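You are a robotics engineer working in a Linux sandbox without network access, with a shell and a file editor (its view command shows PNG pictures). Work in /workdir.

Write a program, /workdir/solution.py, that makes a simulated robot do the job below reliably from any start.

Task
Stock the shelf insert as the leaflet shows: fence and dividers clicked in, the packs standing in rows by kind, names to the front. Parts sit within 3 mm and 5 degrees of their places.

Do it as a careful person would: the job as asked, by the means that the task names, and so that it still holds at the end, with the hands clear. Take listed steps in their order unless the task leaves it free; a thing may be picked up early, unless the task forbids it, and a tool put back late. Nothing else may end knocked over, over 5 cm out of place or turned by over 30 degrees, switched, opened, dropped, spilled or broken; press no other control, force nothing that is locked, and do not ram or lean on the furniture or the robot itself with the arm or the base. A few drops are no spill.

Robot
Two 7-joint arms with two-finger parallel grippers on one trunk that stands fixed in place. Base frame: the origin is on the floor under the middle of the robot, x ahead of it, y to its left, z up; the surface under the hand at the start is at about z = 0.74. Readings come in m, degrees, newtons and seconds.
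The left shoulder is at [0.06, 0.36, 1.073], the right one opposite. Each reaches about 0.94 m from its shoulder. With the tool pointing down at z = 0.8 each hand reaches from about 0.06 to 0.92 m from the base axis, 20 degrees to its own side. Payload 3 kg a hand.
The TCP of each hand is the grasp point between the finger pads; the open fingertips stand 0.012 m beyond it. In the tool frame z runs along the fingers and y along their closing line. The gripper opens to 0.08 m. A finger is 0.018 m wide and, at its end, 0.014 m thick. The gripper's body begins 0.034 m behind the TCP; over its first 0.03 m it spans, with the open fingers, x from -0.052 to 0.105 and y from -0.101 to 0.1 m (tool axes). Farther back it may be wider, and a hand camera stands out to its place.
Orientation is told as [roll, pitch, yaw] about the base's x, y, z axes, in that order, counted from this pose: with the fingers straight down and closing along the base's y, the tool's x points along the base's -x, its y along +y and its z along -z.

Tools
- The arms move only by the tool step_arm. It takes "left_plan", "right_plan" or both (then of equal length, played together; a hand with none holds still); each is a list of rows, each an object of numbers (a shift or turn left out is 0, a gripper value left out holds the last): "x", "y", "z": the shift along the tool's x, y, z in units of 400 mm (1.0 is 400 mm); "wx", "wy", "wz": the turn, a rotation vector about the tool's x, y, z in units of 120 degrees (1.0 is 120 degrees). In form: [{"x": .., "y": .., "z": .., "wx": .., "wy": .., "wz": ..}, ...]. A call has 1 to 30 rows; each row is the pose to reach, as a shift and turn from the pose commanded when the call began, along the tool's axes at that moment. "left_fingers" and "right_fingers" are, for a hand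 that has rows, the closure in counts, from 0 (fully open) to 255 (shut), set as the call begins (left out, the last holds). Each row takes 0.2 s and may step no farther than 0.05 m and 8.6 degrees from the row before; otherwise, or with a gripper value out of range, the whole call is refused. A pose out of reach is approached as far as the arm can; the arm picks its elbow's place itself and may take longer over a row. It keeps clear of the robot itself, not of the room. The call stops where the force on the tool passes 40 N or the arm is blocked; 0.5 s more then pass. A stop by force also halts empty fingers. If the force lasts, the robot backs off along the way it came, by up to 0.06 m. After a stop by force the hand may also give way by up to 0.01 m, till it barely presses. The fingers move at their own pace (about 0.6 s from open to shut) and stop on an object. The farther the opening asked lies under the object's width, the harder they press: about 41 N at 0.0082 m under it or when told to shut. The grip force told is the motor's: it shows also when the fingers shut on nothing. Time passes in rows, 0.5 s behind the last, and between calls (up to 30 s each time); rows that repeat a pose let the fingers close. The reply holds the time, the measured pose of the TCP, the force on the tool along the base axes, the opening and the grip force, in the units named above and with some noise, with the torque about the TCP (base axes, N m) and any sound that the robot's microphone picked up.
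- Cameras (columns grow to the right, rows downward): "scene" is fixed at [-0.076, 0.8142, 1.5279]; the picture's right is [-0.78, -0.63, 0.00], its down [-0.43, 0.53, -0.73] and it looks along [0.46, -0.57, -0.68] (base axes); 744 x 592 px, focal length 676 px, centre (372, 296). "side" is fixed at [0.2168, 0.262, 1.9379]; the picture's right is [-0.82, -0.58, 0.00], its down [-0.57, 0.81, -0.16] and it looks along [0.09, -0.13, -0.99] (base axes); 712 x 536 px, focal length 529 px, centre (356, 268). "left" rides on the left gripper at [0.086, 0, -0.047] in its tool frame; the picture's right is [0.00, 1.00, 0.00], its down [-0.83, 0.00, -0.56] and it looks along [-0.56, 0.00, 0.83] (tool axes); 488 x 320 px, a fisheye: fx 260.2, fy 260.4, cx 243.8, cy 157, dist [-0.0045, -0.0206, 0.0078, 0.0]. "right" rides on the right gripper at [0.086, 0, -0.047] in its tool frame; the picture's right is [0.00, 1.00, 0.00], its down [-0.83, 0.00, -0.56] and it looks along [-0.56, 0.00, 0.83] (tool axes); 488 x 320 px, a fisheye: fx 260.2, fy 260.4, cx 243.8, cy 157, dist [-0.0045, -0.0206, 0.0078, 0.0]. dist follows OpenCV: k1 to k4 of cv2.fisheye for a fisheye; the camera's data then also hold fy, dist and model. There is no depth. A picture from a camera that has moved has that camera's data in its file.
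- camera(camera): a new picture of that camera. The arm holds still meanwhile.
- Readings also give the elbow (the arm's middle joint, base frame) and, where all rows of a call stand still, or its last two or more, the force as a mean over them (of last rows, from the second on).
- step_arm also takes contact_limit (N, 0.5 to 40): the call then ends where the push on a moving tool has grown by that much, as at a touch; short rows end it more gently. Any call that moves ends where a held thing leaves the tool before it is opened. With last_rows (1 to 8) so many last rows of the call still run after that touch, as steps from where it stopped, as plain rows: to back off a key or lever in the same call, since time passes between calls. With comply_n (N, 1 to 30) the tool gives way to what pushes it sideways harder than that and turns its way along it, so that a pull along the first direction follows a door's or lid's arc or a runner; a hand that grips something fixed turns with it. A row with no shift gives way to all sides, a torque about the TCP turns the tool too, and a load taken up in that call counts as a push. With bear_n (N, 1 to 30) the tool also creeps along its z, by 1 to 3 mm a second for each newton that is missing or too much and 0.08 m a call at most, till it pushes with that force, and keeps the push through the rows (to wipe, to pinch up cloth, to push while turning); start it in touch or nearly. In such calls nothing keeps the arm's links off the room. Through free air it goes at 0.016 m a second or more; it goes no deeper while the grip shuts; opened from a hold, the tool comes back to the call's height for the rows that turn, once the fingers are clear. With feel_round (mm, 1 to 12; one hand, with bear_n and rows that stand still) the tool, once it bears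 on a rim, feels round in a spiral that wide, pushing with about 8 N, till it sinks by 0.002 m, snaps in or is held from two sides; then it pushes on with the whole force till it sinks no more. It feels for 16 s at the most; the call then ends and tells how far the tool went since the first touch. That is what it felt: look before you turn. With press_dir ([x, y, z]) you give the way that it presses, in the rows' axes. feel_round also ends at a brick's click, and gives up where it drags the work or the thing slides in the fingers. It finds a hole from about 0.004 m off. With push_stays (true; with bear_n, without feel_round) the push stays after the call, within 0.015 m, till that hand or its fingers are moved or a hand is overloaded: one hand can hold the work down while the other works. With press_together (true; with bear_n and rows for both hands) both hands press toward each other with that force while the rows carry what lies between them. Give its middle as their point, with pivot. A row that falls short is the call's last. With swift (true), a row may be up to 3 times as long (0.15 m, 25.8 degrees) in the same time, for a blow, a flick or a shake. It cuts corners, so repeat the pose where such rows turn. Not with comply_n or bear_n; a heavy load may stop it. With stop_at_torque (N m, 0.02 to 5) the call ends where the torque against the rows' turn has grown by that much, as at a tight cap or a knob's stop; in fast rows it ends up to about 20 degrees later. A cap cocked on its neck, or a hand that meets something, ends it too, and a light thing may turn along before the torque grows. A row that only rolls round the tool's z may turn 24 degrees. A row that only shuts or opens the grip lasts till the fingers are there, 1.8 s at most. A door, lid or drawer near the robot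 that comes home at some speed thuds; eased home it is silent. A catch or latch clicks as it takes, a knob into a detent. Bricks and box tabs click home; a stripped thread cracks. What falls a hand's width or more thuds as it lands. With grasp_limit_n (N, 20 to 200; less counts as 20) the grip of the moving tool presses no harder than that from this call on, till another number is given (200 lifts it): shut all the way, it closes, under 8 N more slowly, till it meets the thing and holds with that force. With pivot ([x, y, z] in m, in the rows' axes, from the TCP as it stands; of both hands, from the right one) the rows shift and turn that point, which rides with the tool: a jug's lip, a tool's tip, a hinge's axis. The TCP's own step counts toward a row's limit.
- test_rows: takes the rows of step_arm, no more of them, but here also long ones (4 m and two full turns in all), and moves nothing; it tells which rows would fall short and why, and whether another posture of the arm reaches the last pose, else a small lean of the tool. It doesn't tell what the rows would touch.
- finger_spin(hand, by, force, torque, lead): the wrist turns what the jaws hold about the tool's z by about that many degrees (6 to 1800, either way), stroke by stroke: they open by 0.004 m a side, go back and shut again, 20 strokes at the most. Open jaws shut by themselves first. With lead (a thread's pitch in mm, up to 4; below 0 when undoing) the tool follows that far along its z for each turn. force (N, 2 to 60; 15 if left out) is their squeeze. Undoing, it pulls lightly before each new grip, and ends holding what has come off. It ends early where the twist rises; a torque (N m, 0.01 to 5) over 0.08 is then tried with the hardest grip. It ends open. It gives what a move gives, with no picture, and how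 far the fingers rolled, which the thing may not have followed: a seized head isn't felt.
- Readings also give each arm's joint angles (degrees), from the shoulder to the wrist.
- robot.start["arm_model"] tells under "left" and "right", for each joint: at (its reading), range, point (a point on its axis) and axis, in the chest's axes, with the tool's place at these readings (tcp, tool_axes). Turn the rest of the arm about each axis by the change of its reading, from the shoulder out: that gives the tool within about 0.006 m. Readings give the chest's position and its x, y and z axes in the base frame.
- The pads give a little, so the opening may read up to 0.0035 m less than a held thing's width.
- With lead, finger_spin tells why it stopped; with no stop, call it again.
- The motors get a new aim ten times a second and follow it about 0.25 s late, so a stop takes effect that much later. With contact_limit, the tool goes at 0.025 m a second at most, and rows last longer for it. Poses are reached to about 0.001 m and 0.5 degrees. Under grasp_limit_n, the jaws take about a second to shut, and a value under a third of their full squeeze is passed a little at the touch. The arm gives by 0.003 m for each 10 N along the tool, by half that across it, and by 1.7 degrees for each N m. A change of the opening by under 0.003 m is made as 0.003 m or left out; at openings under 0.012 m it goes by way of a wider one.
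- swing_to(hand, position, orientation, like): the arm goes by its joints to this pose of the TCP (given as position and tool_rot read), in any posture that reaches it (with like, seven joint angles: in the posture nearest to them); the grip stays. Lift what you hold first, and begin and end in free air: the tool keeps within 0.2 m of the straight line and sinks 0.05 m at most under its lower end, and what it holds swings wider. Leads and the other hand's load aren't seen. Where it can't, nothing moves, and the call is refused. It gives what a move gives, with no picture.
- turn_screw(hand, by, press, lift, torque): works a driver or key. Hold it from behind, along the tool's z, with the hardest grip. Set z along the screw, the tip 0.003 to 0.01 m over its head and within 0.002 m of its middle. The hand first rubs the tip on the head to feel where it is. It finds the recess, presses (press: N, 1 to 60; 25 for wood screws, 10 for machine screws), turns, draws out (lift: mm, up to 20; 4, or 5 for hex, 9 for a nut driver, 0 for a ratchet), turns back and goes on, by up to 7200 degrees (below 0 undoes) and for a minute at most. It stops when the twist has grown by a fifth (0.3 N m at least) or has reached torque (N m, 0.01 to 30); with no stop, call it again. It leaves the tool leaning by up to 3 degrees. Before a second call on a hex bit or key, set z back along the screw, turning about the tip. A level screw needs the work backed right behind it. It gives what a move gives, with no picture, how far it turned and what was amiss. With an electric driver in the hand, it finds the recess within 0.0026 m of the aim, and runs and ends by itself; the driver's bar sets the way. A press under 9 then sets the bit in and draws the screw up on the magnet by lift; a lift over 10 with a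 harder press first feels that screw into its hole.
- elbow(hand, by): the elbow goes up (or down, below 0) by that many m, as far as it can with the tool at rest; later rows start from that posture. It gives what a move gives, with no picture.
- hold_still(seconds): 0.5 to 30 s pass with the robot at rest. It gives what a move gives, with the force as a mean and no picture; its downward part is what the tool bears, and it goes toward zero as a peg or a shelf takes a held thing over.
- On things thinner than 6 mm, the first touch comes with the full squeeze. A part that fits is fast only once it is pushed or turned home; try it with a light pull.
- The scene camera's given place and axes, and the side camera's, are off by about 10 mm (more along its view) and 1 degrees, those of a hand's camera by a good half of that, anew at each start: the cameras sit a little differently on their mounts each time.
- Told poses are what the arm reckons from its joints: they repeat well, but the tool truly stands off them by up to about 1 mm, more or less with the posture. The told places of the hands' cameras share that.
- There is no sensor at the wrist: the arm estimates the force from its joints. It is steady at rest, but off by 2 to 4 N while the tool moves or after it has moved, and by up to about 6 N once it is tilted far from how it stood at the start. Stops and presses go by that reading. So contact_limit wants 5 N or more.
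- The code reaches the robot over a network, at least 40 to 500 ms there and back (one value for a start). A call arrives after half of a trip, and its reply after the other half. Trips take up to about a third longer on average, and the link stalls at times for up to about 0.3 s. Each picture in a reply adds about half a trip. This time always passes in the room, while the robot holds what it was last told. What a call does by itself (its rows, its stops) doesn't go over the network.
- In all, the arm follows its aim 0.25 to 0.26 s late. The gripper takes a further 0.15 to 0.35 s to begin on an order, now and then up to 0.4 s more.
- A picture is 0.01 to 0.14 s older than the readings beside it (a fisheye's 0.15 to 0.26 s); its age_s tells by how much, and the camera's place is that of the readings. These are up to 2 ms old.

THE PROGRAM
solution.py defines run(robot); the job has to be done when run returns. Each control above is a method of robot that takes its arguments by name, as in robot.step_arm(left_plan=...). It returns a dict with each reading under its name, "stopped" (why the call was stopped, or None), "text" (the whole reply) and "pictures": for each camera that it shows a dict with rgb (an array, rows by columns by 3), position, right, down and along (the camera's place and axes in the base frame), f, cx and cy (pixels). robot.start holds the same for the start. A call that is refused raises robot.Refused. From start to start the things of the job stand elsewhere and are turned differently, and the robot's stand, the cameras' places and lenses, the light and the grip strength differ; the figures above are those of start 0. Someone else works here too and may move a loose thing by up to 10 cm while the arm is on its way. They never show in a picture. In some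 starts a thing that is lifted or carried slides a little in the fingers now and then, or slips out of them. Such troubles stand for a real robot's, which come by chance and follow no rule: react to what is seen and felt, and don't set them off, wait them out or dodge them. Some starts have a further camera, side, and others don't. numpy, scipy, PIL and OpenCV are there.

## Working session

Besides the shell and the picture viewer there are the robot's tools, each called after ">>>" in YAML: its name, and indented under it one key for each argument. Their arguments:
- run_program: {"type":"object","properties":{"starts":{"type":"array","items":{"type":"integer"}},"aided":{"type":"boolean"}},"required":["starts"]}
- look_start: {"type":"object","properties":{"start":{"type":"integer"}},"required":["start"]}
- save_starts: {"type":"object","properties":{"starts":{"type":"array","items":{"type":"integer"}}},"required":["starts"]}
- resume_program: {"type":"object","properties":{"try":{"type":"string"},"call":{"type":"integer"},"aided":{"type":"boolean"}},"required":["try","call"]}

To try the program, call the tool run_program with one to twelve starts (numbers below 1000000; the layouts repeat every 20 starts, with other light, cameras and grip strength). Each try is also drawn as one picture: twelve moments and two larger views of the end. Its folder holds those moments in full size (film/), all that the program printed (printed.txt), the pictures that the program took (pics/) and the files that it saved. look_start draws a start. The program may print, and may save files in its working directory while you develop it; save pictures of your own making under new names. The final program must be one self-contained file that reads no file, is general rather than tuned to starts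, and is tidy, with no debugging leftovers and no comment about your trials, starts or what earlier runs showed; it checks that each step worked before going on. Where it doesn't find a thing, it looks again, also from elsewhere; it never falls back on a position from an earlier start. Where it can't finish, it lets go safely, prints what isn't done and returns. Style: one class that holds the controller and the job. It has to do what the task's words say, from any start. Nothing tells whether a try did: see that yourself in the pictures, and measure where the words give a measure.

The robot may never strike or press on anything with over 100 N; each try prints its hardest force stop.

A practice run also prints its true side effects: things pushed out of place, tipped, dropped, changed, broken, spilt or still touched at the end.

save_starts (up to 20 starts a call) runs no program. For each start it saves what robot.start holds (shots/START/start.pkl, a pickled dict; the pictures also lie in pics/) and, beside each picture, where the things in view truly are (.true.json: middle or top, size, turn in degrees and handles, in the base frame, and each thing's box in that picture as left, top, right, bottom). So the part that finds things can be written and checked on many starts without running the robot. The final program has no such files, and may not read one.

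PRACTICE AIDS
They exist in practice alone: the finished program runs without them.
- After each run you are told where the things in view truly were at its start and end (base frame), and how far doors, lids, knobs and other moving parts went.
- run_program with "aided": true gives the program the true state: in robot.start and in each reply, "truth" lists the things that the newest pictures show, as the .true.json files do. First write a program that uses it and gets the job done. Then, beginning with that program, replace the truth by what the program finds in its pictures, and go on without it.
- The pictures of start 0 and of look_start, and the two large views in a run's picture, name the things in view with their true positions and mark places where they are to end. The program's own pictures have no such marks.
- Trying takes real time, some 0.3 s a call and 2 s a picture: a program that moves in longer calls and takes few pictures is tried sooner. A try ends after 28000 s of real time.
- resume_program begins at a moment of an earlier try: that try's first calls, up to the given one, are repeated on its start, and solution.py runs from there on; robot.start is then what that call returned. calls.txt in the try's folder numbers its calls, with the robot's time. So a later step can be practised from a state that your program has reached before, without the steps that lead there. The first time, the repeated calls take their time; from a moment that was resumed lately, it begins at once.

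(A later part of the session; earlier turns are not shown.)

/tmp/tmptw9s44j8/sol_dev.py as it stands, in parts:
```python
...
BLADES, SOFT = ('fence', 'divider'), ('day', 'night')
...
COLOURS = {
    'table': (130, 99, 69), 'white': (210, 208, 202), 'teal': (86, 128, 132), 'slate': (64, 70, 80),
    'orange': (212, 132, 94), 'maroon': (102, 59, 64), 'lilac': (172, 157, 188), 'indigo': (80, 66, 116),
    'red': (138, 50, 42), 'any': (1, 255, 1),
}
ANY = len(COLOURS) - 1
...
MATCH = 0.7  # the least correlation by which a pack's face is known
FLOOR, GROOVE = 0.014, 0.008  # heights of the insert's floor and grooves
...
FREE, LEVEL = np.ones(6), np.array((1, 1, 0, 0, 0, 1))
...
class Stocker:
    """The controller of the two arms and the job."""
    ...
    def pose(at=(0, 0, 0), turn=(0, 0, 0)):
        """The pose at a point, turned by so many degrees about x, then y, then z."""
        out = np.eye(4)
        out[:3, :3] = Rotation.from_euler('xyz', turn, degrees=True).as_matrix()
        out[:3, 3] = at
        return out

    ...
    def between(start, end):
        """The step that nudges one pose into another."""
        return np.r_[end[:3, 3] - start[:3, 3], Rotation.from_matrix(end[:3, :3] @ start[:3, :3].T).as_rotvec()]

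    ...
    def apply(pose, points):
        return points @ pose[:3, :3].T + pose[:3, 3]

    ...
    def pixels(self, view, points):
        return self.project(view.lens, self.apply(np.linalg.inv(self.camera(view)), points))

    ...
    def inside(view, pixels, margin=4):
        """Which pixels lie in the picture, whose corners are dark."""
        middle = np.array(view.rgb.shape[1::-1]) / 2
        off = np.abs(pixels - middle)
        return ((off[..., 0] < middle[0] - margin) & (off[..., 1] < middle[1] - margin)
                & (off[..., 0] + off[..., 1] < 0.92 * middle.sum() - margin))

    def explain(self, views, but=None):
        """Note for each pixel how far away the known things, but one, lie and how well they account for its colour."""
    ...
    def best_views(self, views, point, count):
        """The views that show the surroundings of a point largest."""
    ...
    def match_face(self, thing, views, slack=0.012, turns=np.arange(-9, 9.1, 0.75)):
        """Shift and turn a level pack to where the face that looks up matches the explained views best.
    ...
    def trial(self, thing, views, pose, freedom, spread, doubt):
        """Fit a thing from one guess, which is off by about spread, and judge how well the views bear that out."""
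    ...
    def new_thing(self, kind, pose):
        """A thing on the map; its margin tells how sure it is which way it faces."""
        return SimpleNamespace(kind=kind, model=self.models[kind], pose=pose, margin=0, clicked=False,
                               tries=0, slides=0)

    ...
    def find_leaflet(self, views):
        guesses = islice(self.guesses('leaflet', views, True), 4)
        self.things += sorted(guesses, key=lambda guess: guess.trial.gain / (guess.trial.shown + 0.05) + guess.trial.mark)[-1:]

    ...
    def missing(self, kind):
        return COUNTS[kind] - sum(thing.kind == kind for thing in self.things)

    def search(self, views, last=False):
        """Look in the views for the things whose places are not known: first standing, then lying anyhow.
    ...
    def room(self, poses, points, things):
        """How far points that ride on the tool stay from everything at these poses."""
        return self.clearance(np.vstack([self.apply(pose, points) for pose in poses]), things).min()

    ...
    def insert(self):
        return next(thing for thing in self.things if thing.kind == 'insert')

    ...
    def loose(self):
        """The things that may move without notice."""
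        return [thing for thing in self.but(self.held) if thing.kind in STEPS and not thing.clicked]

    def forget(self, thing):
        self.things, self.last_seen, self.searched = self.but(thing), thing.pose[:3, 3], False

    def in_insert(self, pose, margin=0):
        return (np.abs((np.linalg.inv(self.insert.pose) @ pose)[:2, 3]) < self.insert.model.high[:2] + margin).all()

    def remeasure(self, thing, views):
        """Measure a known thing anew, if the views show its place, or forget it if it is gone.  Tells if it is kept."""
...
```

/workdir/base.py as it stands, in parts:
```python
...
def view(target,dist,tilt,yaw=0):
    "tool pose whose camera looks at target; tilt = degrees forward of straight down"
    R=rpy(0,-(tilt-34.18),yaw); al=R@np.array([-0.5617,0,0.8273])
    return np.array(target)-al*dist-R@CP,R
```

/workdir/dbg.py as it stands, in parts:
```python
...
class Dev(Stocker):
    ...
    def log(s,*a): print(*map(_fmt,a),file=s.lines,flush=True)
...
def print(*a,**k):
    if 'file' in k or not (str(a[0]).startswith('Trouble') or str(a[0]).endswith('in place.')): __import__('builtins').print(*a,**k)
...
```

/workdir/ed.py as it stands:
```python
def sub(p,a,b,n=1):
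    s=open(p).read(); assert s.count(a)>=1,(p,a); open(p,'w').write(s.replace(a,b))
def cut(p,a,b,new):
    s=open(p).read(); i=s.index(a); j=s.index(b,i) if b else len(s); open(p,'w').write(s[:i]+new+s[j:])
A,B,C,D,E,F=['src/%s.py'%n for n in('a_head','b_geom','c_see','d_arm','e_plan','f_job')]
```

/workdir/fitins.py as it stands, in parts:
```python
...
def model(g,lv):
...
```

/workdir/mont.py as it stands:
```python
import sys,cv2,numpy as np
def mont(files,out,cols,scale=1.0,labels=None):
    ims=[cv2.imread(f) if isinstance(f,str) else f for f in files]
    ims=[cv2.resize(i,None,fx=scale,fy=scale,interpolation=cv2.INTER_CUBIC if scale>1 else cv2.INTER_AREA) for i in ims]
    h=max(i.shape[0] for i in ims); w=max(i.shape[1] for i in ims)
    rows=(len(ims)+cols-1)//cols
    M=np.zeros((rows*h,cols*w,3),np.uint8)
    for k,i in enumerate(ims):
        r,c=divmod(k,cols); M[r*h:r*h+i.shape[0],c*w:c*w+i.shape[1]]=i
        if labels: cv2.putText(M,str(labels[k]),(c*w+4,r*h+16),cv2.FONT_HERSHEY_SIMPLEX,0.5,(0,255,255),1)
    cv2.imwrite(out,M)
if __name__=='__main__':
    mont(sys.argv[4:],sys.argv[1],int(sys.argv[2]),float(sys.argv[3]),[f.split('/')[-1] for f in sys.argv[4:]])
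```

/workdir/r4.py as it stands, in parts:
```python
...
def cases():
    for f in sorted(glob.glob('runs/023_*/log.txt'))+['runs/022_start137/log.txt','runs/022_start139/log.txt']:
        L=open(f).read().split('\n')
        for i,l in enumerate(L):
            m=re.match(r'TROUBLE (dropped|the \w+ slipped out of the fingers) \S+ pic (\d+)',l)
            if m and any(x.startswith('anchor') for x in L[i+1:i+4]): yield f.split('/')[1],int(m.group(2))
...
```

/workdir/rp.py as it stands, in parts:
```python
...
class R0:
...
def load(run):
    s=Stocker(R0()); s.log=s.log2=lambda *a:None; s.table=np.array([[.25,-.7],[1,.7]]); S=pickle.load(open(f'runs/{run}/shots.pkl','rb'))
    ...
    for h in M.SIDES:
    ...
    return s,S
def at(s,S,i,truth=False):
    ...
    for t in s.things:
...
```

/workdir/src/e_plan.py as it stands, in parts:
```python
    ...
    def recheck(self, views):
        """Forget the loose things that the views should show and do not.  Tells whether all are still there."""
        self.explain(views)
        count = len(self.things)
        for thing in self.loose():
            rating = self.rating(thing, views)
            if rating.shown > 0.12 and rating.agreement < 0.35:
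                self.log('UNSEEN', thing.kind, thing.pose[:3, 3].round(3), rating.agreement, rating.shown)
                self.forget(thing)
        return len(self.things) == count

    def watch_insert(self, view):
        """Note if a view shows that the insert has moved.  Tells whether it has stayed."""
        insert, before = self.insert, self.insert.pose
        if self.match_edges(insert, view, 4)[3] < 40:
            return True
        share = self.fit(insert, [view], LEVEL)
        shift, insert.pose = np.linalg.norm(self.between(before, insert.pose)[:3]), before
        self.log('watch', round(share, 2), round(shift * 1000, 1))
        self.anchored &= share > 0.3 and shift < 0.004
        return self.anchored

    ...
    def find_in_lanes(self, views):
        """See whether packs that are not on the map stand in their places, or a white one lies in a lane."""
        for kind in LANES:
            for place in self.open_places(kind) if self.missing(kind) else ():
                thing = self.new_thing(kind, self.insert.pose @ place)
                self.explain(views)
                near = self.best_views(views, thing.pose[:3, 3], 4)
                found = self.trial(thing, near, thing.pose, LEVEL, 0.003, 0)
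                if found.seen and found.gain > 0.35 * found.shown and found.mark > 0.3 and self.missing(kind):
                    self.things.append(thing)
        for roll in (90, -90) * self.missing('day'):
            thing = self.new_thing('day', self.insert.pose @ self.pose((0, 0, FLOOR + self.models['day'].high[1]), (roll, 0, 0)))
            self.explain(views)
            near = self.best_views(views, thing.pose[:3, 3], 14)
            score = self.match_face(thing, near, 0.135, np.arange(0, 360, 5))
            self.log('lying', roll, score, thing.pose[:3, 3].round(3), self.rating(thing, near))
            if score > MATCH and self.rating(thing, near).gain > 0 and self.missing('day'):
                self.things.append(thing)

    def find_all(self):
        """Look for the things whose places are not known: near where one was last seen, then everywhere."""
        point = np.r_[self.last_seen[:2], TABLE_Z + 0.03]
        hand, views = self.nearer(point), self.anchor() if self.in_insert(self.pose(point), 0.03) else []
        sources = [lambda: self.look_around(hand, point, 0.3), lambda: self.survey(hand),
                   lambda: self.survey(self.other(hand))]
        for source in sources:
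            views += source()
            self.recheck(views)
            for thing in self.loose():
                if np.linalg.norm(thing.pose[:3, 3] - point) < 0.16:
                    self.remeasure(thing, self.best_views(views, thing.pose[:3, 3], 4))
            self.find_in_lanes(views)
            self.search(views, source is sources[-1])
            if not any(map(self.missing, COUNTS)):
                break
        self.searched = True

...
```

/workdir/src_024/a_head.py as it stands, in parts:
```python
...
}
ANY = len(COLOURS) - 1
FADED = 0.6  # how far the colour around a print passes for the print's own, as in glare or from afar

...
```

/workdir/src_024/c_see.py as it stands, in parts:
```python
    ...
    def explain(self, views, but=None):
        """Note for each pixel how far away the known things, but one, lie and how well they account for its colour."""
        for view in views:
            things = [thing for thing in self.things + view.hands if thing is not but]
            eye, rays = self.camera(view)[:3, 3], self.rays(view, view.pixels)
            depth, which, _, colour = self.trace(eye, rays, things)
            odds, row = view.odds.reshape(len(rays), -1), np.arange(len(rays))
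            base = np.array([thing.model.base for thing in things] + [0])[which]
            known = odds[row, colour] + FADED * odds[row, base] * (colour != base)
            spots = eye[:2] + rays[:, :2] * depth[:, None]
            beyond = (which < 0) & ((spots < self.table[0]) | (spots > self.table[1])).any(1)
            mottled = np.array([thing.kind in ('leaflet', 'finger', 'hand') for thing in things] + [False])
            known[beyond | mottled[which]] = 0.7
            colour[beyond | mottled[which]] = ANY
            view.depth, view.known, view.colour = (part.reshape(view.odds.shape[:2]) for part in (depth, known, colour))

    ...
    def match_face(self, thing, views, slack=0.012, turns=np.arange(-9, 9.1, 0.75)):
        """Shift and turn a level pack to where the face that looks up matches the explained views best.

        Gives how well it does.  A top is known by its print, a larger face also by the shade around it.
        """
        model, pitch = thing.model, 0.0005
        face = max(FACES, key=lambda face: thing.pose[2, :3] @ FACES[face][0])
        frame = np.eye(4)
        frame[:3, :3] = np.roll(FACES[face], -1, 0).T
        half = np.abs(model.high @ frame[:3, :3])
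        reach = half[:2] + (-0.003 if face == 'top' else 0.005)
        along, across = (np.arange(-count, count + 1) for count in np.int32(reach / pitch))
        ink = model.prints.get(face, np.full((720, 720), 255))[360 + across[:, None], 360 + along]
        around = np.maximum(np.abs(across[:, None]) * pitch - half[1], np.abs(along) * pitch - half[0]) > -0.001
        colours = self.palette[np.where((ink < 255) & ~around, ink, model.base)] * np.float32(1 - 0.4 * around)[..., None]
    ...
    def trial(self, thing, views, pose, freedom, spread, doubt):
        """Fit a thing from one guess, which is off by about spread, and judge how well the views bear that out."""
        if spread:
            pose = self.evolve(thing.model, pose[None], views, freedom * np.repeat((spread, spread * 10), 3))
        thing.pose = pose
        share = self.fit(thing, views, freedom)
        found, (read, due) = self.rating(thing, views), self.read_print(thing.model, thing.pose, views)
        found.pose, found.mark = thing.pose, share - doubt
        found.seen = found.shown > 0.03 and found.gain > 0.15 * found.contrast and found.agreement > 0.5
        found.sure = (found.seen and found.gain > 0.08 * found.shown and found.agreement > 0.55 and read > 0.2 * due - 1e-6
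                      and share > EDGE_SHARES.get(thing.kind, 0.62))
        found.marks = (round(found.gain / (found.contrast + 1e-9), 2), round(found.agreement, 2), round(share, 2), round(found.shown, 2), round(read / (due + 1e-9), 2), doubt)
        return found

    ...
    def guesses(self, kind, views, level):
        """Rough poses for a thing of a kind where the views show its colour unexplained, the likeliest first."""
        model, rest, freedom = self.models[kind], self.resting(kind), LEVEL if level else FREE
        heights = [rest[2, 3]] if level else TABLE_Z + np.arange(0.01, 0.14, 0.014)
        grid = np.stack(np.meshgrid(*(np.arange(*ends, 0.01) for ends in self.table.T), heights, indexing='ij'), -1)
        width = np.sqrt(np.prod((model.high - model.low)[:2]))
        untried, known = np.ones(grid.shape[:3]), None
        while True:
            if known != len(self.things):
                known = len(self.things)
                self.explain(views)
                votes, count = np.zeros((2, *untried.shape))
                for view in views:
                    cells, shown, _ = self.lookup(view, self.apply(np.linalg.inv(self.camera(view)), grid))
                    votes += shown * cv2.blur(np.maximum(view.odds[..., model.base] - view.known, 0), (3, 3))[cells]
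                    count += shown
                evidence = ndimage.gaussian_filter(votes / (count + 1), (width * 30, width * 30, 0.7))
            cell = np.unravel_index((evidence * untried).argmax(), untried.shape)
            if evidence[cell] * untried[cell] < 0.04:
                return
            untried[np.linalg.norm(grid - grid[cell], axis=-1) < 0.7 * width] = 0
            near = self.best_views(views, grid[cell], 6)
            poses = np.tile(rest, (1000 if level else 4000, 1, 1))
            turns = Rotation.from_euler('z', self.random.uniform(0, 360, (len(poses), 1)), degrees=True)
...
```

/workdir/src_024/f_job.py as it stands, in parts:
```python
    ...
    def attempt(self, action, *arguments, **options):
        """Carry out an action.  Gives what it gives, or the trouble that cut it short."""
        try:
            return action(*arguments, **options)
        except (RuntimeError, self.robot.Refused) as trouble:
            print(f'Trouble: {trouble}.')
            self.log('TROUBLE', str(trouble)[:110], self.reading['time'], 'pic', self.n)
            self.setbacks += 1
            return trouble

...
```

View /workdir/v/m.png

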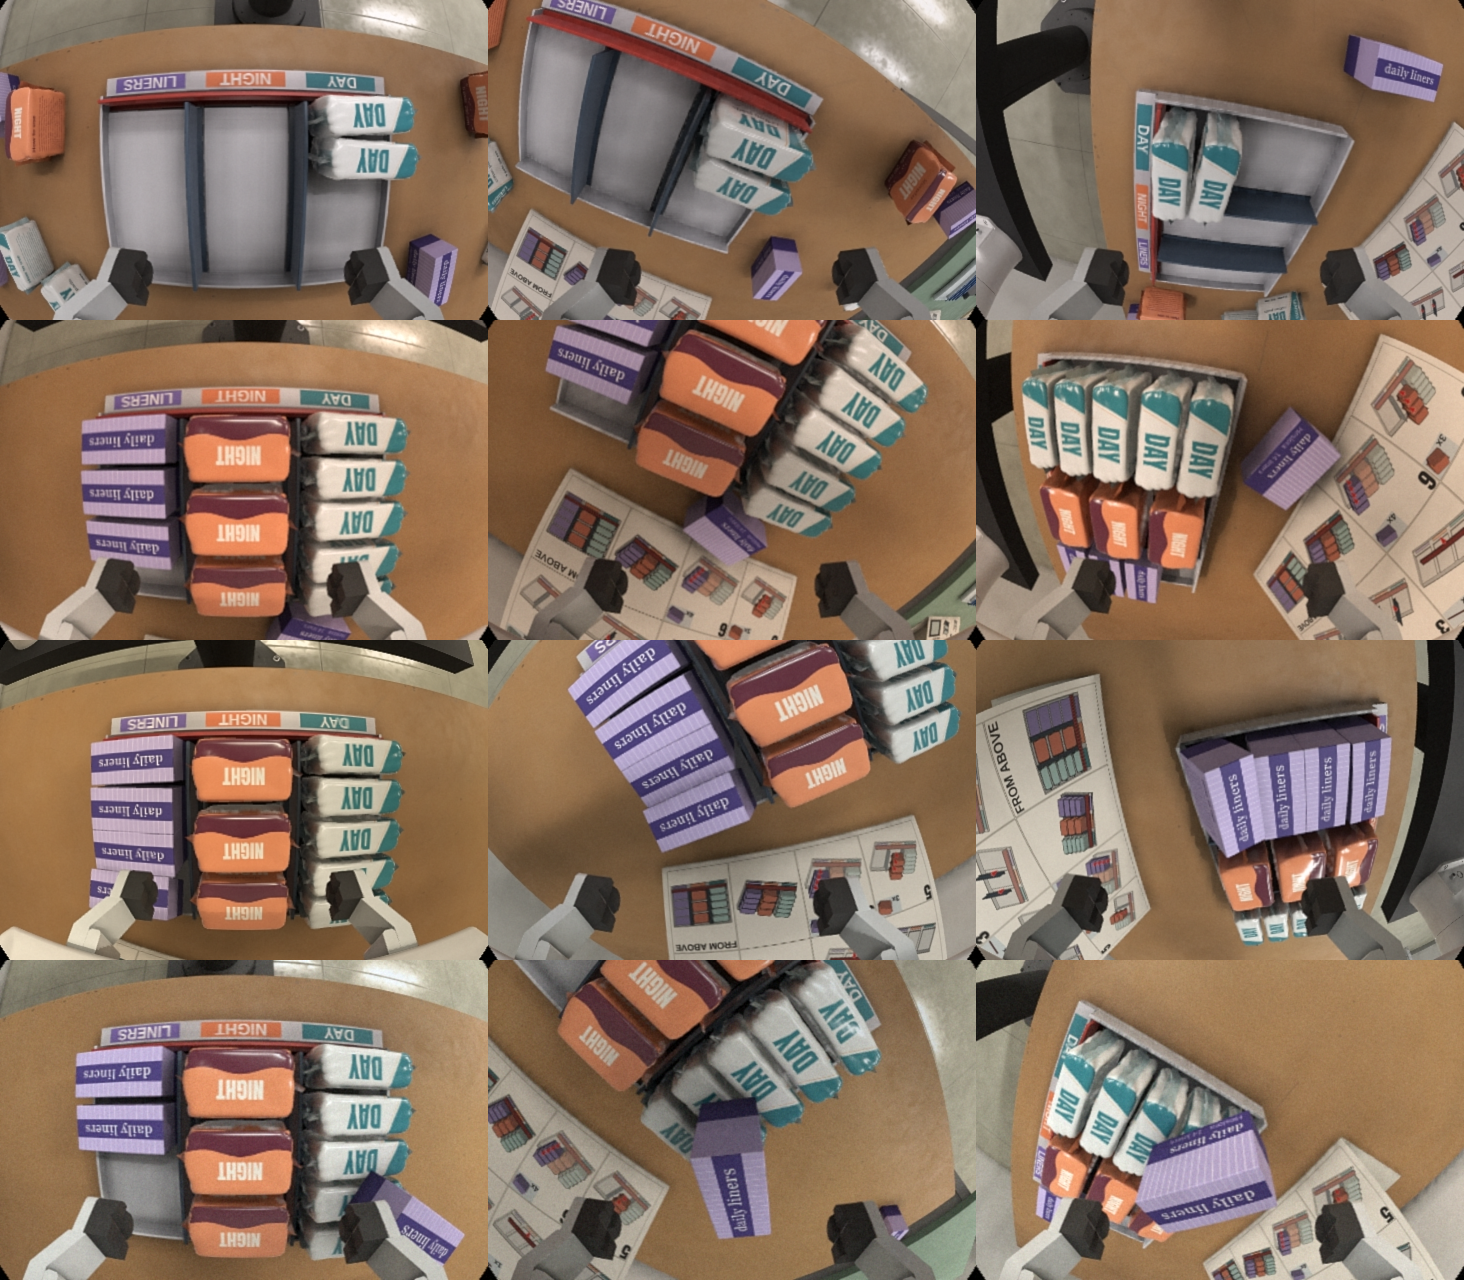

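```bash
cd /workdir; awk '/#### drop/{f++} f>=3' runs/024_start320/log.txt | grep -vE '^(call|took|hover|watch| guess|lying)' | cut -c1-140 | head -24; echo; grep -vE '^(call|took|watch| guess|lying|no plan|down)' runs/024_start323/log.txt | cut -c1-190 | head -64
```

```text
#### drop 12 liner [0.105 0.102 0.152] -89 1833
TROUBLE dropped 1833 pic 210
anchor 14 1 0.83 [0.13 0.06 0.06] err[-0.7 -0.6 0 -0]
== liner [0.521 -0.072 0.803] 1913 pic 227
examine liner (0.91 0.92 1 0.26 0.72 0.3) 0 err[-0.7 0.8 -1.4 0.8]tilt25
examine liner (0.86 0.94 0.98 0.6 0.72 0.3) 0.05398 err[-0.1 0.3 -1.2 -0]tilt25
no plan True 180
no plan False 21144
no plan True 180
no plan False 21144
no handover 0
no plan False 21144
TROUBLE there is no way to take the liner 1956 pic 229
== liner [0.521 -0.072 0.803] 1956 pic 229
examine liner (0.91 0.92 1 0.27 0.81 0.3) 0.03 err[-0.3 0.6 -1.3 0.6]tilt25
examine liner (0.85 0.94 0.97 0.6 0.78 0.3) 0.09255 err[0 0.3 -1.1 0]tilt25
no plan True 180
no plan False 21144
no plan True 180
no plan False 21144
no handover 0
no plan False 21144
TROUBLE there is no way to take the liner 1992 pic 231
== liner [0.521 -0.072 0.803] 1992 pic 231

/workdir/runs/024_start323
calibrated 0.9029 err[-0.1 -1.5 0 -0.1]
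calibrated 0.8566 err[-0.9 -0 0 0.1]
== fence [0.606 0.004 0.758] 99.7 pic 30
examine fence (0.86 0.87 1 0.21 0 0) inf err[0.1 1.3 0 0.3]
examine fence (0.8 0.82 0.78 0.42 0 0) inf err[-0.3 1.6 0 0.2]
plan right -0.43 0 0.004 0.016 [0 0 0.014] [0 0 -1] [(0 0 -1) (0.343 0.05 0.78)]
hover (0.76 0.78 0.92 0.57 -0 0) err[-0.5 0.8 0 0.2] [-0.3 -0.8 0 0 0 0]
SLIP fence [0.605 0.003 0.862] from [0.605 0.004 0.758]
TROUBLE the fence slipped out of the fingers 170.8 pic 33
== fence [0.581 0.003 0.745] 190.1 pic 36
examine fence (0.81 0.82 1 0.25 0 0) inf err[-0.8 -0.3 0.5 -0.3]tilt101
examine fence (0.62 0.63 0.77 0.55 -0 0) inf err[-1 0 0.5 -0.2]tilt101
no handover 0
slide [14 0 0 -0 -0 0] 0.0023 (-2.3 1.6 2.3)
SLID (0.93 0.94 0.9 0.47 -0 0) err[-2.4 -0.6 0.5 0.2]tilt101
== fence [0.594 0 0.745] 241.6 pic 39
examine fence (0.87 0.87 0.95 0.3 -0 0) inf err[-1.5 0.8 0.5 0.1]tilt101
examine fence (0.7 0.71 1 0.61 -0 0) inf err[-1.7 0.8 0.5 0.2]tilt101
handover right 5.47 0 0.006 0.0053 [(0 -1 0) (0.06 0.015 -0.015)] [(0.866 0 -0.5) (-0.028 0 0.016)] [-0.22 0.3 -0.93] [0.75 -0.56 -0.36]
GONE fence [0.594 0.002 0.745] (0.45 0.45 0.79 0.36 -0 0.02)
TROUBLE something is not where it was 270.4 pic 42
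== fence [0.594 0.003 0.745] 290.4 pic 45
examine fence (0.87 0.87 0.8 0.3 -0 0) inf err[-1.2 0.7 0.5 0.1]tilt101
examine fence (0.7 0.71 0.95 0.61 -0 0) inf err[-1.5 0.8 0.5 0.2]tilt101
handover left 5.92 0 0.006 0.0053 [(0 -1 0) (-0.06 0.015 -0.015)] [(-0.866 -0 -0.5) (0.028 0 0.016)] [-0.29 -0.37 -0.88] [0.66 0.59 -0.47]
hover (0.81 0.81 0.89 0.94 -0 0) err[-1.2 0.7 0.5 0.1]tilt101 [0.4 -0.1 0 -0 -0 -0.1]
plan right 4.71 0 0.004 0.016 [0.064 0 0.014] [0.96 -0.09 -0.27] [(0.224 0.129 -0.966) (0.588 -0.456 0.772)]
FORCE 347.7 (stock hand_over pick travel drive)
TROUBLE the right arm was stopped: stopped in row 8 (right hand): the force on the tool passed its limit at 40 N (the  347.7 pic 48
PUT fence (0.98 0.98 1 0.31 0 0.02) [0.0087 0.7166] err[3.6 -0.1 0.5 0.4]tilt101 TRUE[-12.5 4 -0.5 -31 101]
== fence [0.756 0.619 0.745] 383.2 pic 49
examine fence (0.67 0.68 1 0.3 -0 0) inf err[-1.6 1.4 0.5 0.3]tilt101
examine fence (0.75 0.77 0.99 0.61 -0 0) inf err[-1.6 1.4 0.5 0.4]tilt101
handover left 7.22 0 0.006 0.0053 [(0 -1 0) (-0.06 0.015 -0.015)] [(-0.866 -0 -0.5) (0.028 0 0.016)] [-0.29 -0.38 -0.88] [0.62 0.63 -0.48]
hover (0.82 0.84 1 0.94 -0 0) err[-1.3 1.8 0.5 0.3]tilt101 [0.3 0.5 0 -0 -0 -0]
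plan right 5.49 0 0.004 0.016 [0.064 0 0.014] [0.95 -0.04 -0.3] [(0.224 0.129 -0.966) (0.668 -0.456 0.772)]
hover (0.22 0.86 0.85 0.17 -0 0.33) err[-0 -0.7 0.2 -4.8]tilt78 [-1.3 -1.4 -4.2 1.6 -0.1 -5.9]
PUT fence (0.7 0.71 0.99 0.14 -0 0) [0.0035 0.065] err[-2.2 -2.5 0 -0.1] TRUE[0.2 0.9 0 -150 0]
== fence [0.681 -0.487 0.758] 471.5 pic 54
examine fence (0.79 0.8 1 0.21 0 0) inf err[0.7 -0.7 0 0.1]
examine fence (0.75 0.79 0.85 0.42 0 0) inf err[0.9 -0.3 0 0]
plan right -0.46 0 0.004 0.016 [0 0 0.014] [0 0 -1] [(0 0 -1) (0.343 0.05 0.78)]
hover (0.78 0.81 0.89 0.57 -0 0) err[0.8 -0.4 0 0] [-0.2 -0.1 0 0 0 0]
touch 0 0 0.0046 (0.3 -1.1 -0.2) err[0.7 -0.2 3.6 -0]
press (-0.4 0.7 -3.3) True 0.0036
PUT fence (0.78 0.81 0.89 0.57 -0 0) [0 0] err[-0.5 -0.1 0 0.1] TRUE[0.5 0 0 -90 0]
anchor 14 1 0.95 [-0.1 -0.08 0.04] err[-0 -0.1 0 0.1]
== divider [0.472 0.271 0.766] 585.4 pic 72
examine divider (0.76 0.82 0.9 0.25 0 0) inf err[-0.1 1.8 0 0.5]
examine divider (0.78 0.85 0.92 0.49 0 0.02) inf err[-0.4 0.6 0 0.3]
plan left -0.25 0 0.004 0.011 [0 0 0.027] [0 0 -1] [(0 0 -1) (0.453 0.107 0.801)]
hover (0.79 0.85 0.89 0.64 0 0.02) err[-1.6 0.3 0 0.4] [-1.2 -0.3 0 0 0 0.1]
touch 0 0 0.0014 (-2.8 2.9 2.5) err[-0.6 0.6 0.4 0.2]tilt1
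press (-3.6 6.2 4.4) True 0
PUT divider (0.79 0.85 0.89 0.64 0 0.02) [0 0] err[-0.1 0 0 0.1] TRUE[0 -0 0 -90 0]
anchor 14 1 0.93 [0.11 -0.18 0.03] err[0.1 -0.3 0 0.2]
== divider [0.424 -0.17 0.766] 683.2 pic 90
GONE divider [0.424 -0.17 0.766] (-0.13 0.35 0.83 0.23 0 0.3)
TROUBLE something is not where it was 686.7 pic 91
== divider [0.423 -0.169 0.766] 709.9 pic 94
GONE divider [0.423 -0.169 0.766] (0.09 0.47 0.77 0.25 0 0)
TROUBLE something is not where it was 715.7 pic 95
== divider [0.424 -0.17 0.766] 777.2 pic 106
```

```bash
cd /workdir; grep -nE 'UNSEEN|GONE|^TROUBLE some' runs/024_start{312,319,323}/log.txt | cut -c1-140; cat > q1.py <<'E'
from rp import *
ims=[]
for run,ii in (('024_start323',(90,94,106)),('024_start312',(50,56,57)),('024_start323',(41,47,48))):
    s,S=load(run)
    for i in ii:
        v=at(s,S,i); ims.append(v.rgb.clip(0,255).astype('u1')[...,::-1])
        for t in s.things:
            if t.kind in M.BLADES and not s.in_insert(t.pose):
                P=s.pixels(v,s.apply(t.pose,t.model.points[:300])); P=np.int32(P[s.inside(v,P)])
                if len(P)>100: print(run,i,t.kind,np.median(v.rgb[P[:,1],P[:,0]],0).round(),v.odds[P[:,1]//2,P[:,0]//2].mean(0).round(2))
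mont(ims,'v/m.png',3)
E
python q1.py
```

```text
runs/024_start312/log.txt:25:UNSEEN divider [0.437 0.167 0.766] 0.2808 0.1442
runs/024_start312/log.txt:26:TROUBLE something is not where it was 287.1 pic 51
runs/024_start312/log.txt:34:UNSEEN divider [0.437 0.166 0.766] 0.2793 0.1437
runs/024_start312/log.txt:35:TROUBLE something is not where it was 332.7 pic 57
runs/024_start319/log.txt:136:UNSEEN night [0.428 -0.285 0.78] 0.003924 0.3917
runs/024_start319/log.txt:137:TROUBLE something is not where it was 859.4 pic 128
runs/024_start319/log.txt:203:GONE night [0.618 -0.001 0.794] (0.42 0.43 0.31 0.97 0.41 0)
runs/024_start323/log.txt:41:GONE fence [0.594 0.002 0.745] (0.45 0.45 0.79 0.36 -0 0.02)
runs/024_start323/log.txt:42:TROUBLE something is not where it was 270.4 pic 42
runs/024_start323/log.txt:105:GONE divider [0.424 -0.17 0.766] (-0.13 0.35 0.83 0.23 0 0.3)
runs/024_start323/log.txt:106:TROUBLE something is not where it was 686.7 pic 91
runs/024_start323/log.txt:111:GONE divider [0.423 -0.169 0.766] (0.09 0.47 0.77 0.25 0 0)
runs/024_start323/log.txt:112:TROUBLE something is not where it was 715.7 pic 95
024_start323 90 divider [41. 33. 29.] [0.59 0.11 0.   0.3  0.   0.   0.01 0.   0.   0.  ]
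024_start323 94 divider [37. 31. 27.] [0.48 0.1  0.   0.41 0.   0.   0.01 0.   0.   0.  ]
024_start323 106 divider [34. 29. 25.] [0.45 0.07 0.   0.47 0.   0.   0.01 0.   0.   0.  ]
024_start312 50 divider [90. 89. 84.] [0.11 0.76 0.   0.13 0.   0.   0.   0.   0.   0.  ]
024_start312 56 divider [88. 88. 83.] [0.09 0.76 0.   0.15 0.   0.   0.   0.   0.   0.  ]
024_start323 41 fence [215. 113. 107.] [0.02 0.01 0.   0.   0.11 0.62 0.   0.   0.24 0.  ]
024_start323 47 fence [155.  60.  54.] [0.04 0.04 0.   0.02 0.03 0.03 0.01 0.   0.83 0.  ]
024_start323 48 fence [121.  55.  48.] [0.04 0.03 0.   0.08 0.12 0.08 0.01 0.   0.64 0.  ]
```

View /workdir/v/m.png

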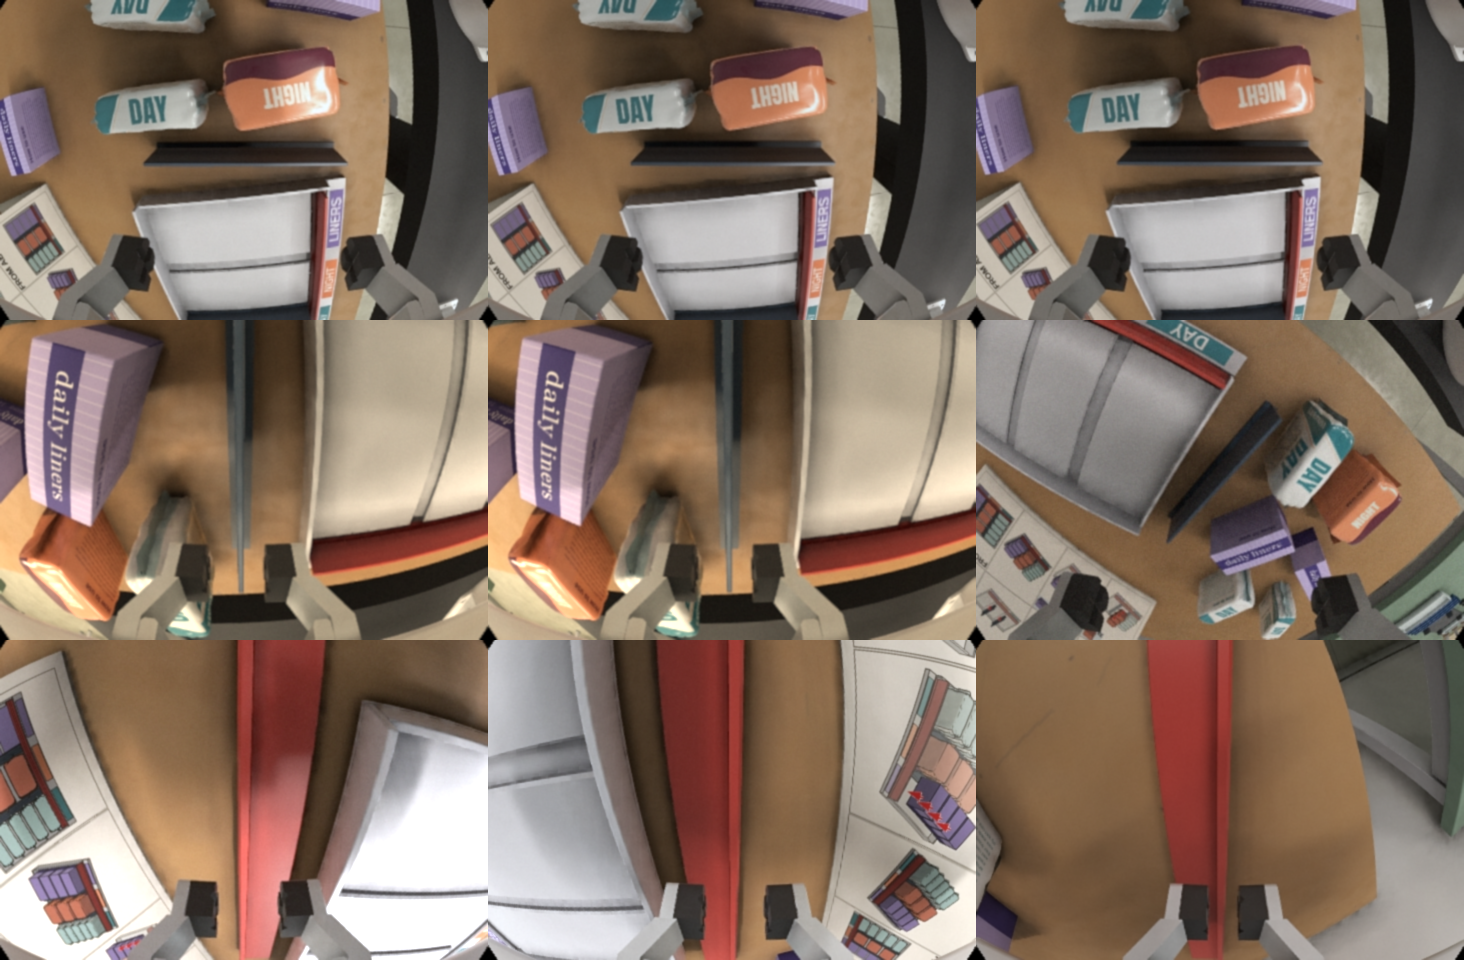

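```bash
cd /workdir; python - <<'E'
from ed import *
sub(A,"ANY = len(COLOURS) - 1\n","WHITE, ANY = (list(COLOURS).index(name) for name in ('white', 'any'))\n")
sub(C,"""            known[beyond | mottled[which]] = 0.7
            colour[beyond | mottled[which]] = ANY
""","""            vague = beyond | mottled[which]
            pale = vague & (odds[:, WHITE] > 0.7) & (len(self.things) > 1)  # as the floor, the hands and the leaflet are
            known[vague], colour[vague] = 0.7, ANY
            known[pale], colour[pale] = odds[pale, WHITE], WHITE
""")
sub(C,"""        found.seen = found.shown > 0.03 and found.gain > 0.15 * found.contrast and found.agreement > 0.5
        found.sure = (found.seen and found.gain""","""        coloured = found.shown > 0.03 and found.gain > 0.15 * found.contrast and found.agreement > 0.5
        found.seen = coloured or thing.kind in BLADES and share > 0.7 and found.agreement > 0.2  # their gloss changes their colour
        found.sure = (coloured and found.gain""")
sub(C,"""        model, pitch = thing.model, 0.0005
""","""        if not views:
            return 0
        model, pitch = thing.model, 0.0005
""")
sub(C,"""                    votes += shown * cv2.blur(np.maximum(view.odds[..., model.base] - view.known, 0), (3, 3))[cells]
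""","""                    votes += shown * cv2.blur(np.maximum(view.odds[..., tints].sum(2) - view.known, 0), (3, 3))[cells]
""")
sub(C,"""        untried, known = np.ones(grid.shape[:3]), None
""","""        tints = np.flatnonzero(np.bincount(model.tints) > 0.07 * len(model.tints))
        untried, known = np.ones(grid.shape[:3]), None
""")
cut(E,"""        count = len(self.things)
        for thing in self.loose():""","""    def watch_insert""","""        count, ratings = len(self.things), [(thing, self.rating(thing, views)) for thing in self.loose()]
        for thing, rating in ratings:
            if rating.shown > 0.12 and rating.agreement < 0.35:
                self.log('UNSEEN', thing.kind, thing.pose[:3, 3].round(3), rating.agreement, rating.shown)
                if thing.kind in BLADES:
                    self.remeasure(thing, views)
                else:
                    self.forget(thing)
        return len(self.things) == count

""")
cut(E,"""                near = self.best_views(views, thing.pose[:3, 3], 4)
                found = self.trial""","""    def find_all""","""                near = self.best_views(views, thing.pose[:3, 3] + (0, 0, 0.03), 4)
                found = self.trial(thing, near, thing.pose, LEVEL, 0.003, 0)
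                there = found.seen and found.gain > 0.35 * found.shown and found.mark > 0.3
                if kind in SOFT:
                    thing.pose = self.insert.pose @ place
                    there = self.match_face(thing, near, 0.02, np.arange(-15, 15.1, 1.5)) > MATCH
                    there = there and self.room([thing.pose], thing.model.points, self.things) > -0.004
                if there and self.missing(kind):
                    self.things.append(thing)
        for roll in (90, -90) * self.missing('day'):
            thing = self.new_thing('day', self.insert.pose @ self.pose((0, 0, FLOOR + self.models['day'].high[1]), (roll, 0, 0)))
            self.explain(views)
            near = self.best_views(views, thing.pose[:3, 3] + (0, 0, 0.1), 14)
            score = self.match_face(thing, near, 0.135, np.arange(0, 360, 5))
            self.log('lying', roll, score, thing.pose[:3, 3].round(3))
            if score > MATCH and self.rating(thing, near).gain > 0 and self.missing('day'):
                self.things.append(thing)

""")
sub(F,"except (RuntimeError, self.robot.Refused) as trouble:","except Exception as trouble:")
sub(F,"""            self.log('TROUBLE', str(trouble)[:110], self.reading['time'], 'pic', self.n)
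""","""            self.log('TROUBLE', str(trouble)[:110], self.reading['time'], 'pic', self.n)
            self.log(*() if isinstance(trouble, (RuntimeError, self.robot.Refused)) else ['Traceback', __import__('traceback').format_exc()])
""")
sub('r4.py',"""+['runs/022_start137/log.txt','runs/022_start139/log.txt']""","""+['runs/022_start137/log.txt','runs/022_start139/log.txt']+sorted(glob.glob('runs/024_*/log.txt'))""")
E
cat > q1.py <<'E'
from rp import *
np.set_printoptions(precision=3,suppress=True)
for run,ii in (('024_start323',(90,94,106,41)),('024_start312',(50,56))):
    s,S=load(run)
    for i in ii:
        v=at(s,S,i); 
        for t in list(s.things):
            if t.kind in M.BLADES and not s.in_insert(t.pose):
                s.explain([v],t)
                if s.rating(t,[v]).shown>.1: b=t.pose; print(run,i,t.kind,s.remeasure(t,[v]),np.array(t.marks),s.between(b,t.pose)*np.repeat((1000,57),3))
E
python q1.py; python -c "
from r4 import *
print(list(enumerate(cases()))[26:])
s=Stocker(R0())
for k in s.models: print(k,(np.bincount(s.models[k].tints)/len(s.models[k].tints)).round(2))"
```

```text
024_start323 90 divider True [-0.13  0.35  0.83  0.23  0.    0.3 ] [-0.869  2.092 -5.898  0.957  1.034  0.918]
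024_start323 94 divider True [0.09 0.47 0.77 0.25 0.   0.  ] [-1.899 -0.028  0.     0.     0.     0.496]
024_start323 106 divider True [0.19 0.52 0.78 0.25 0.   0.  ] [-1.048  1.224  0.     0.     0.     0.586]
024_start323 41 fence True [ 0.45  0.45  0.79  0.36 -0.    0.02] [   2.501   -0.067    0.       0.219 -156.567   -0.078]
024_start312 50 divider True [0.26 0.28 0.96 0.14 0.   0.  ] [ 3.038 -0.485  0.     0.     0.    -0.15 ]
024_start312 56 divider True [0.27 0.29 0.96 0.15 0.   0.  ] [ 2.627 -0.29   0.     0.     0.    -0.073]
[(26, ('024_start309', 89)), (27, ('024_start309', 144)), (28, ('024_start312', 101)), (29, ('024_start312', 169)), (30, ('024_start312', 237)), (31, ('024_start313', 101)), (32, ('024_start313', 142)), (33, ('024_start313', 186)), (34, ('024_start316', 89)), (35, ('024_start317', 92)), (36, ('024_start317', 153)), (37, ('024_start317', 175)), (38, ('024_start318', 95)), (39, ('024_start318', 174)), (40, ('024_start319', 98)), (41, ('024_start319', 154)), (42, ('024_start319', 193)), (43, ('024_start320', 123)), (44, ('024_start320', 179)), (45, ('024_start320', 210)), (46, ('024_start323', 138)), (47, ('024_start323', 177)), (48, ('024_start323', 206)), (49, ('024_start323', 243)), (50, ('024_start325', 92)), (51, ('024_start325', 136)), (52, ('024_start325', 172)), (53, ('024_start326', 89)), (54, ('024_start326', 111)), (55, ('024_start326', 173)), (56, ('024_start328', 95)), (57, ('024_start328', 130)), (58, ('024_start328', 170))]
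insert [0.   0.98 0.01 0.   0.01 0.   0.   0.01]
leaflet [0. 1.]
fence [0. 0. 0. 0. 0. 0. 0. 0. 1.]
divider [0. 0. 0. 1.]
day [0.   0.86 0.14]
night [0.   0.04 0.   0.   0.74 0.21]
liner [0.   0.   0.   0.   0.   0.   0.74 0.26]
finger [0. 0. 0. 0. 0. 0. 0. 0. 0. 1.]
hand [0. 0. 0. 0. 0. 0. 0. 0. 0. 1.]
```

```bash
cd /workdir; cat > r6.py <<'E'
from rp import *
import re
np.set_printoptions(suppress=True,precision=3)
runs=sorted(glob.glob('runs/024_*')+glob.glob('runs/023_*')+glob.glob('runs/022_*'))[::-1]
for j,r in enumerate(runs):
    if j%2!=int(sys.argv[1]) or j>=int(sys.argv[2]): continue
    run=r.split('/')[1]; s,S=load(run); n=int(re.search(r'^== .* pic (\d+)',open(r+'/log.txt').read(),re.M).group(1)); n=min(n,30); t0=time.time()
    V=[at(s,S,i) for i in range(n)]; at(s,S,n); old=s.things; s.things=[s.insert]; G=[]; s.log2=lambda *a:G.append(a[2])
    s.find_leaflet(V); s.search(V)
    worst=max((min(np.linalg.norm((t.pose-o.pose)[:3,3]) for o in old if o.kind==t.kind),t.kind) for t in s.things)
    print(run,n,{k:s.missing(k) for k in M.COUNTS if s.missing(k)},round(worst[0]*1000,1),worst[1],len(G),round(time.time()-t0),flush=True)
E
(OMP_NUM_THREADS=1 python r6.py 0 24 > o0 2>&1 &  OMP_NUM_THREADS=1 python r6.py 1 24 > o1 2>&1; wait); cat o0 o1 | cut -c1-150
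```

```text
024_start328 30 {} 0.2 day 19 29
024_start325 30 {} 0.1 day 19 29
024_start320 30 {} 0.8 leaflet 19 34
024_start318 30 {} 2.1 leaflet 19 29
024_start316 30 {} 0.3 day 19 28
024_start312 30 {} 1.6 leaflet 19 31
023_start215 30 {} 0.0 day 19 30
023_start211 30 {} 0.1 day 19 31
023_start208 30 {} 0.4 leaflet 19 28
023_start206 30 {} 1.5 leaflet 19 26
023_start204 30 {} 32.2 leaflet 19 30
023_start202 30 {} 0.2 day 19 28
024_start326 30 {} 0.2 night 19 29
024_start323 30 {} 0.1 night 19 30
024_start319 30 {} 0.1 night 19 32
024_start317 30 {} 0.5 leaflet 19 28
024_start313 30 {} 2.2 leaflet 19 28
024_start309 30 {} 0.0 leaflet 19 32
023_start214 30 {} 0.4 leaflet 19 32
023_start210 30 {} 0.8 leaflet 19 32
023_start207 30 {} 1.4 leaflet 19 27
023_start205 30 {} 0.1 liner 19 27
023_start203 30 {} 1.8 leaflet 19 29
023_start201 30 {} 2.4 leaflet 19 29
```

```bash
cd /workdir; cat > q1.py <<'E'
from dev import *
LAY=pickle.load(open('lay.pkl','rb')); np.set_printoptions(precision=0,suppress=True)
for r in sorted(glob.glob('runs/02[0234]_*')):
    n=int(r.split('start')[1]); st=pickle.load(open(r+'/states.pkl','rb')); th=pickle.loads(st[sorted(st)[1]])['things']
    l=[t for t in th if t.kind=='leaflet'][0]; T=[t for t in LAY[n%20] if 'leaflet' in t['name']]
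    if T: d=np.linalg.inv(Stocker.pose(T[0]['centre'],(0,0,T[0]['yaw'])))@l.pose; print(r[5:],d[:2,3]*1000,round(np.degrees(np.arctan2(d[1,0],d[0,0]))),end=' | ')
E
python q1.py; (OMP_NUM_THREADS=1 python r4.py `seq -s, 26 58` 0 > o0 2>&1 &  OMP_NUM_THREADS=1 python r4.py `seq -s, 26 58` 1 > o1 2>&1; wait); sort -n o0 o1 | cut -c1-170
```

```text
020_start105 [  0. -18.] 0 | 020_start108 [  1. -17.] 0 | 020_start110 [  0. -20.] 0 | 020_start111 [ -0. -17.] 0 | 022_start121 [ -4. -18.] 0 | 022_start127 [  2. -18.] 0 | 022_start132 [  0. -19.] 0 | 022_start134 [ -2. -19.] 0 | 022_start135 [ -2. -18.] 0 | 022_start136 [ -1. -16.] 0 | 022_start137 [ -2. -16.] 0 | 023_start201 [  2. -15.] 0 | 023_start205 [  1. -17.] 0 | 023_start207 [  0. -18.] 0 | 023_start208 [ -0. -19.] 0 | 023_start210 [ -2. -19.] 0 | 023_start211 [  0. -18.] 0 | 023_start214 [ -3. -18.] 0 | 023_start215 [ -1. -18.] 0 | 024_start312 [  1. -19.] -1 | 024_start316 [ -5. -15.] 0 | 024_start317 [ -2. -19.] 0 | 024_start320 [ -2. -18.] 0 | 024_start325 [ -1. -19.] 0 | 024_start328 [  1. -19.] 0 | 26 024_start309 89 {} [] [] [] 6
27 024_start309 144 {} ['night t90/90 e[-0. -1. -2.]'] [] [] 13
28 024_start312 101 {} ['day t90/90 e[2. 0. 0.]'] [] [0.77, 0.48] 15
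29 024_start312 169 {'night': 1} ['night t0/0 e[ -62. -144.  -79.]'] [] [] 66
30 024_start312 237 {} ['day t0/0 e[-3.  5.  0.]'] [] [] 11
31 024_start313 101 {} ['day t90/90 e[ 0. -0.  0.]'] [] [0.57, 0.84] 13
32 024_start313 142 {} ['night t44/0 e[-63.  15. -19.]'] [] [] 6
33 024_start313 186 {} [] [] [] 18
34 024_start316 89 {} [] [] [] 7
35 024_start317 92 {} [] [] [] 7
36 024_start317 153 {} [] [] [] 11
37 024_start317 175 {} [] [] [] 10
38 024_start318 95 {} [] [] [] 6
39 024_start318 174 {} [] [('UNSEEN', 'day'), ('GONE', 'day')] [0.58, 0.45, 0.58, 0.45] 78
40 024_start319 98 {} ['day t90/91 e[0. 1. 0.]'] [] [0.62, 0.6] 23
41 024_start319 154 {} ['night t0/0 e[-0. -7.  0.]'] [('GONE', 'night')] [] 22
42 024_start319 193 {} [] [] [] 18
43 024_start320 123 {} ['day t90/90 e[-1. -1.  0.]'] [] [0.76, 0.47] 13
44 024_start320 179 {'liner': 1} ['liner t10/0 e[-49.   2.  -8.]'] [] [] 58
45 024_start320 210 {} ['liner t25/25 e[-0. -0. -1.]'] [] [] 14
46 024_start323 138 {} [] [] [] 6
47 024_start323 177 {} [] [] [] 11
48 024_start323 206 {} ['liner t90/90 e[-0. -1.  0.]'] [] [] 17
49 024_start323 243 {} [] [] [] 8
50 024_start325 92 {} ['day t90/90 e[-2.  2.  0.]'] [] [0.59, 0.79] 17
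51 024_start325 136 {} ['night t43/42 e[-1.  1. -1.]'] [] [] 14
52 024_start325 172 {} [] [] [] 16
53 024_start326 89 {} [] [] [] 6
54 024_start326 111 {} ['day t28/20 e[-6.  1. -2.]'] [] [0.59, 0.47] 23
55 024_start326 173 {} [] [] [] 8
56 024_start328 95 {} ['day t90/89 e[ 1. -0. -1.]'] [] [0.55, 0.59] 39
57 024_start328 130 {} [] [] [] 5
58 024_start328 170 {} ['liner t90/90 e[ 0. -2.  0.]'] [] [] 14
```

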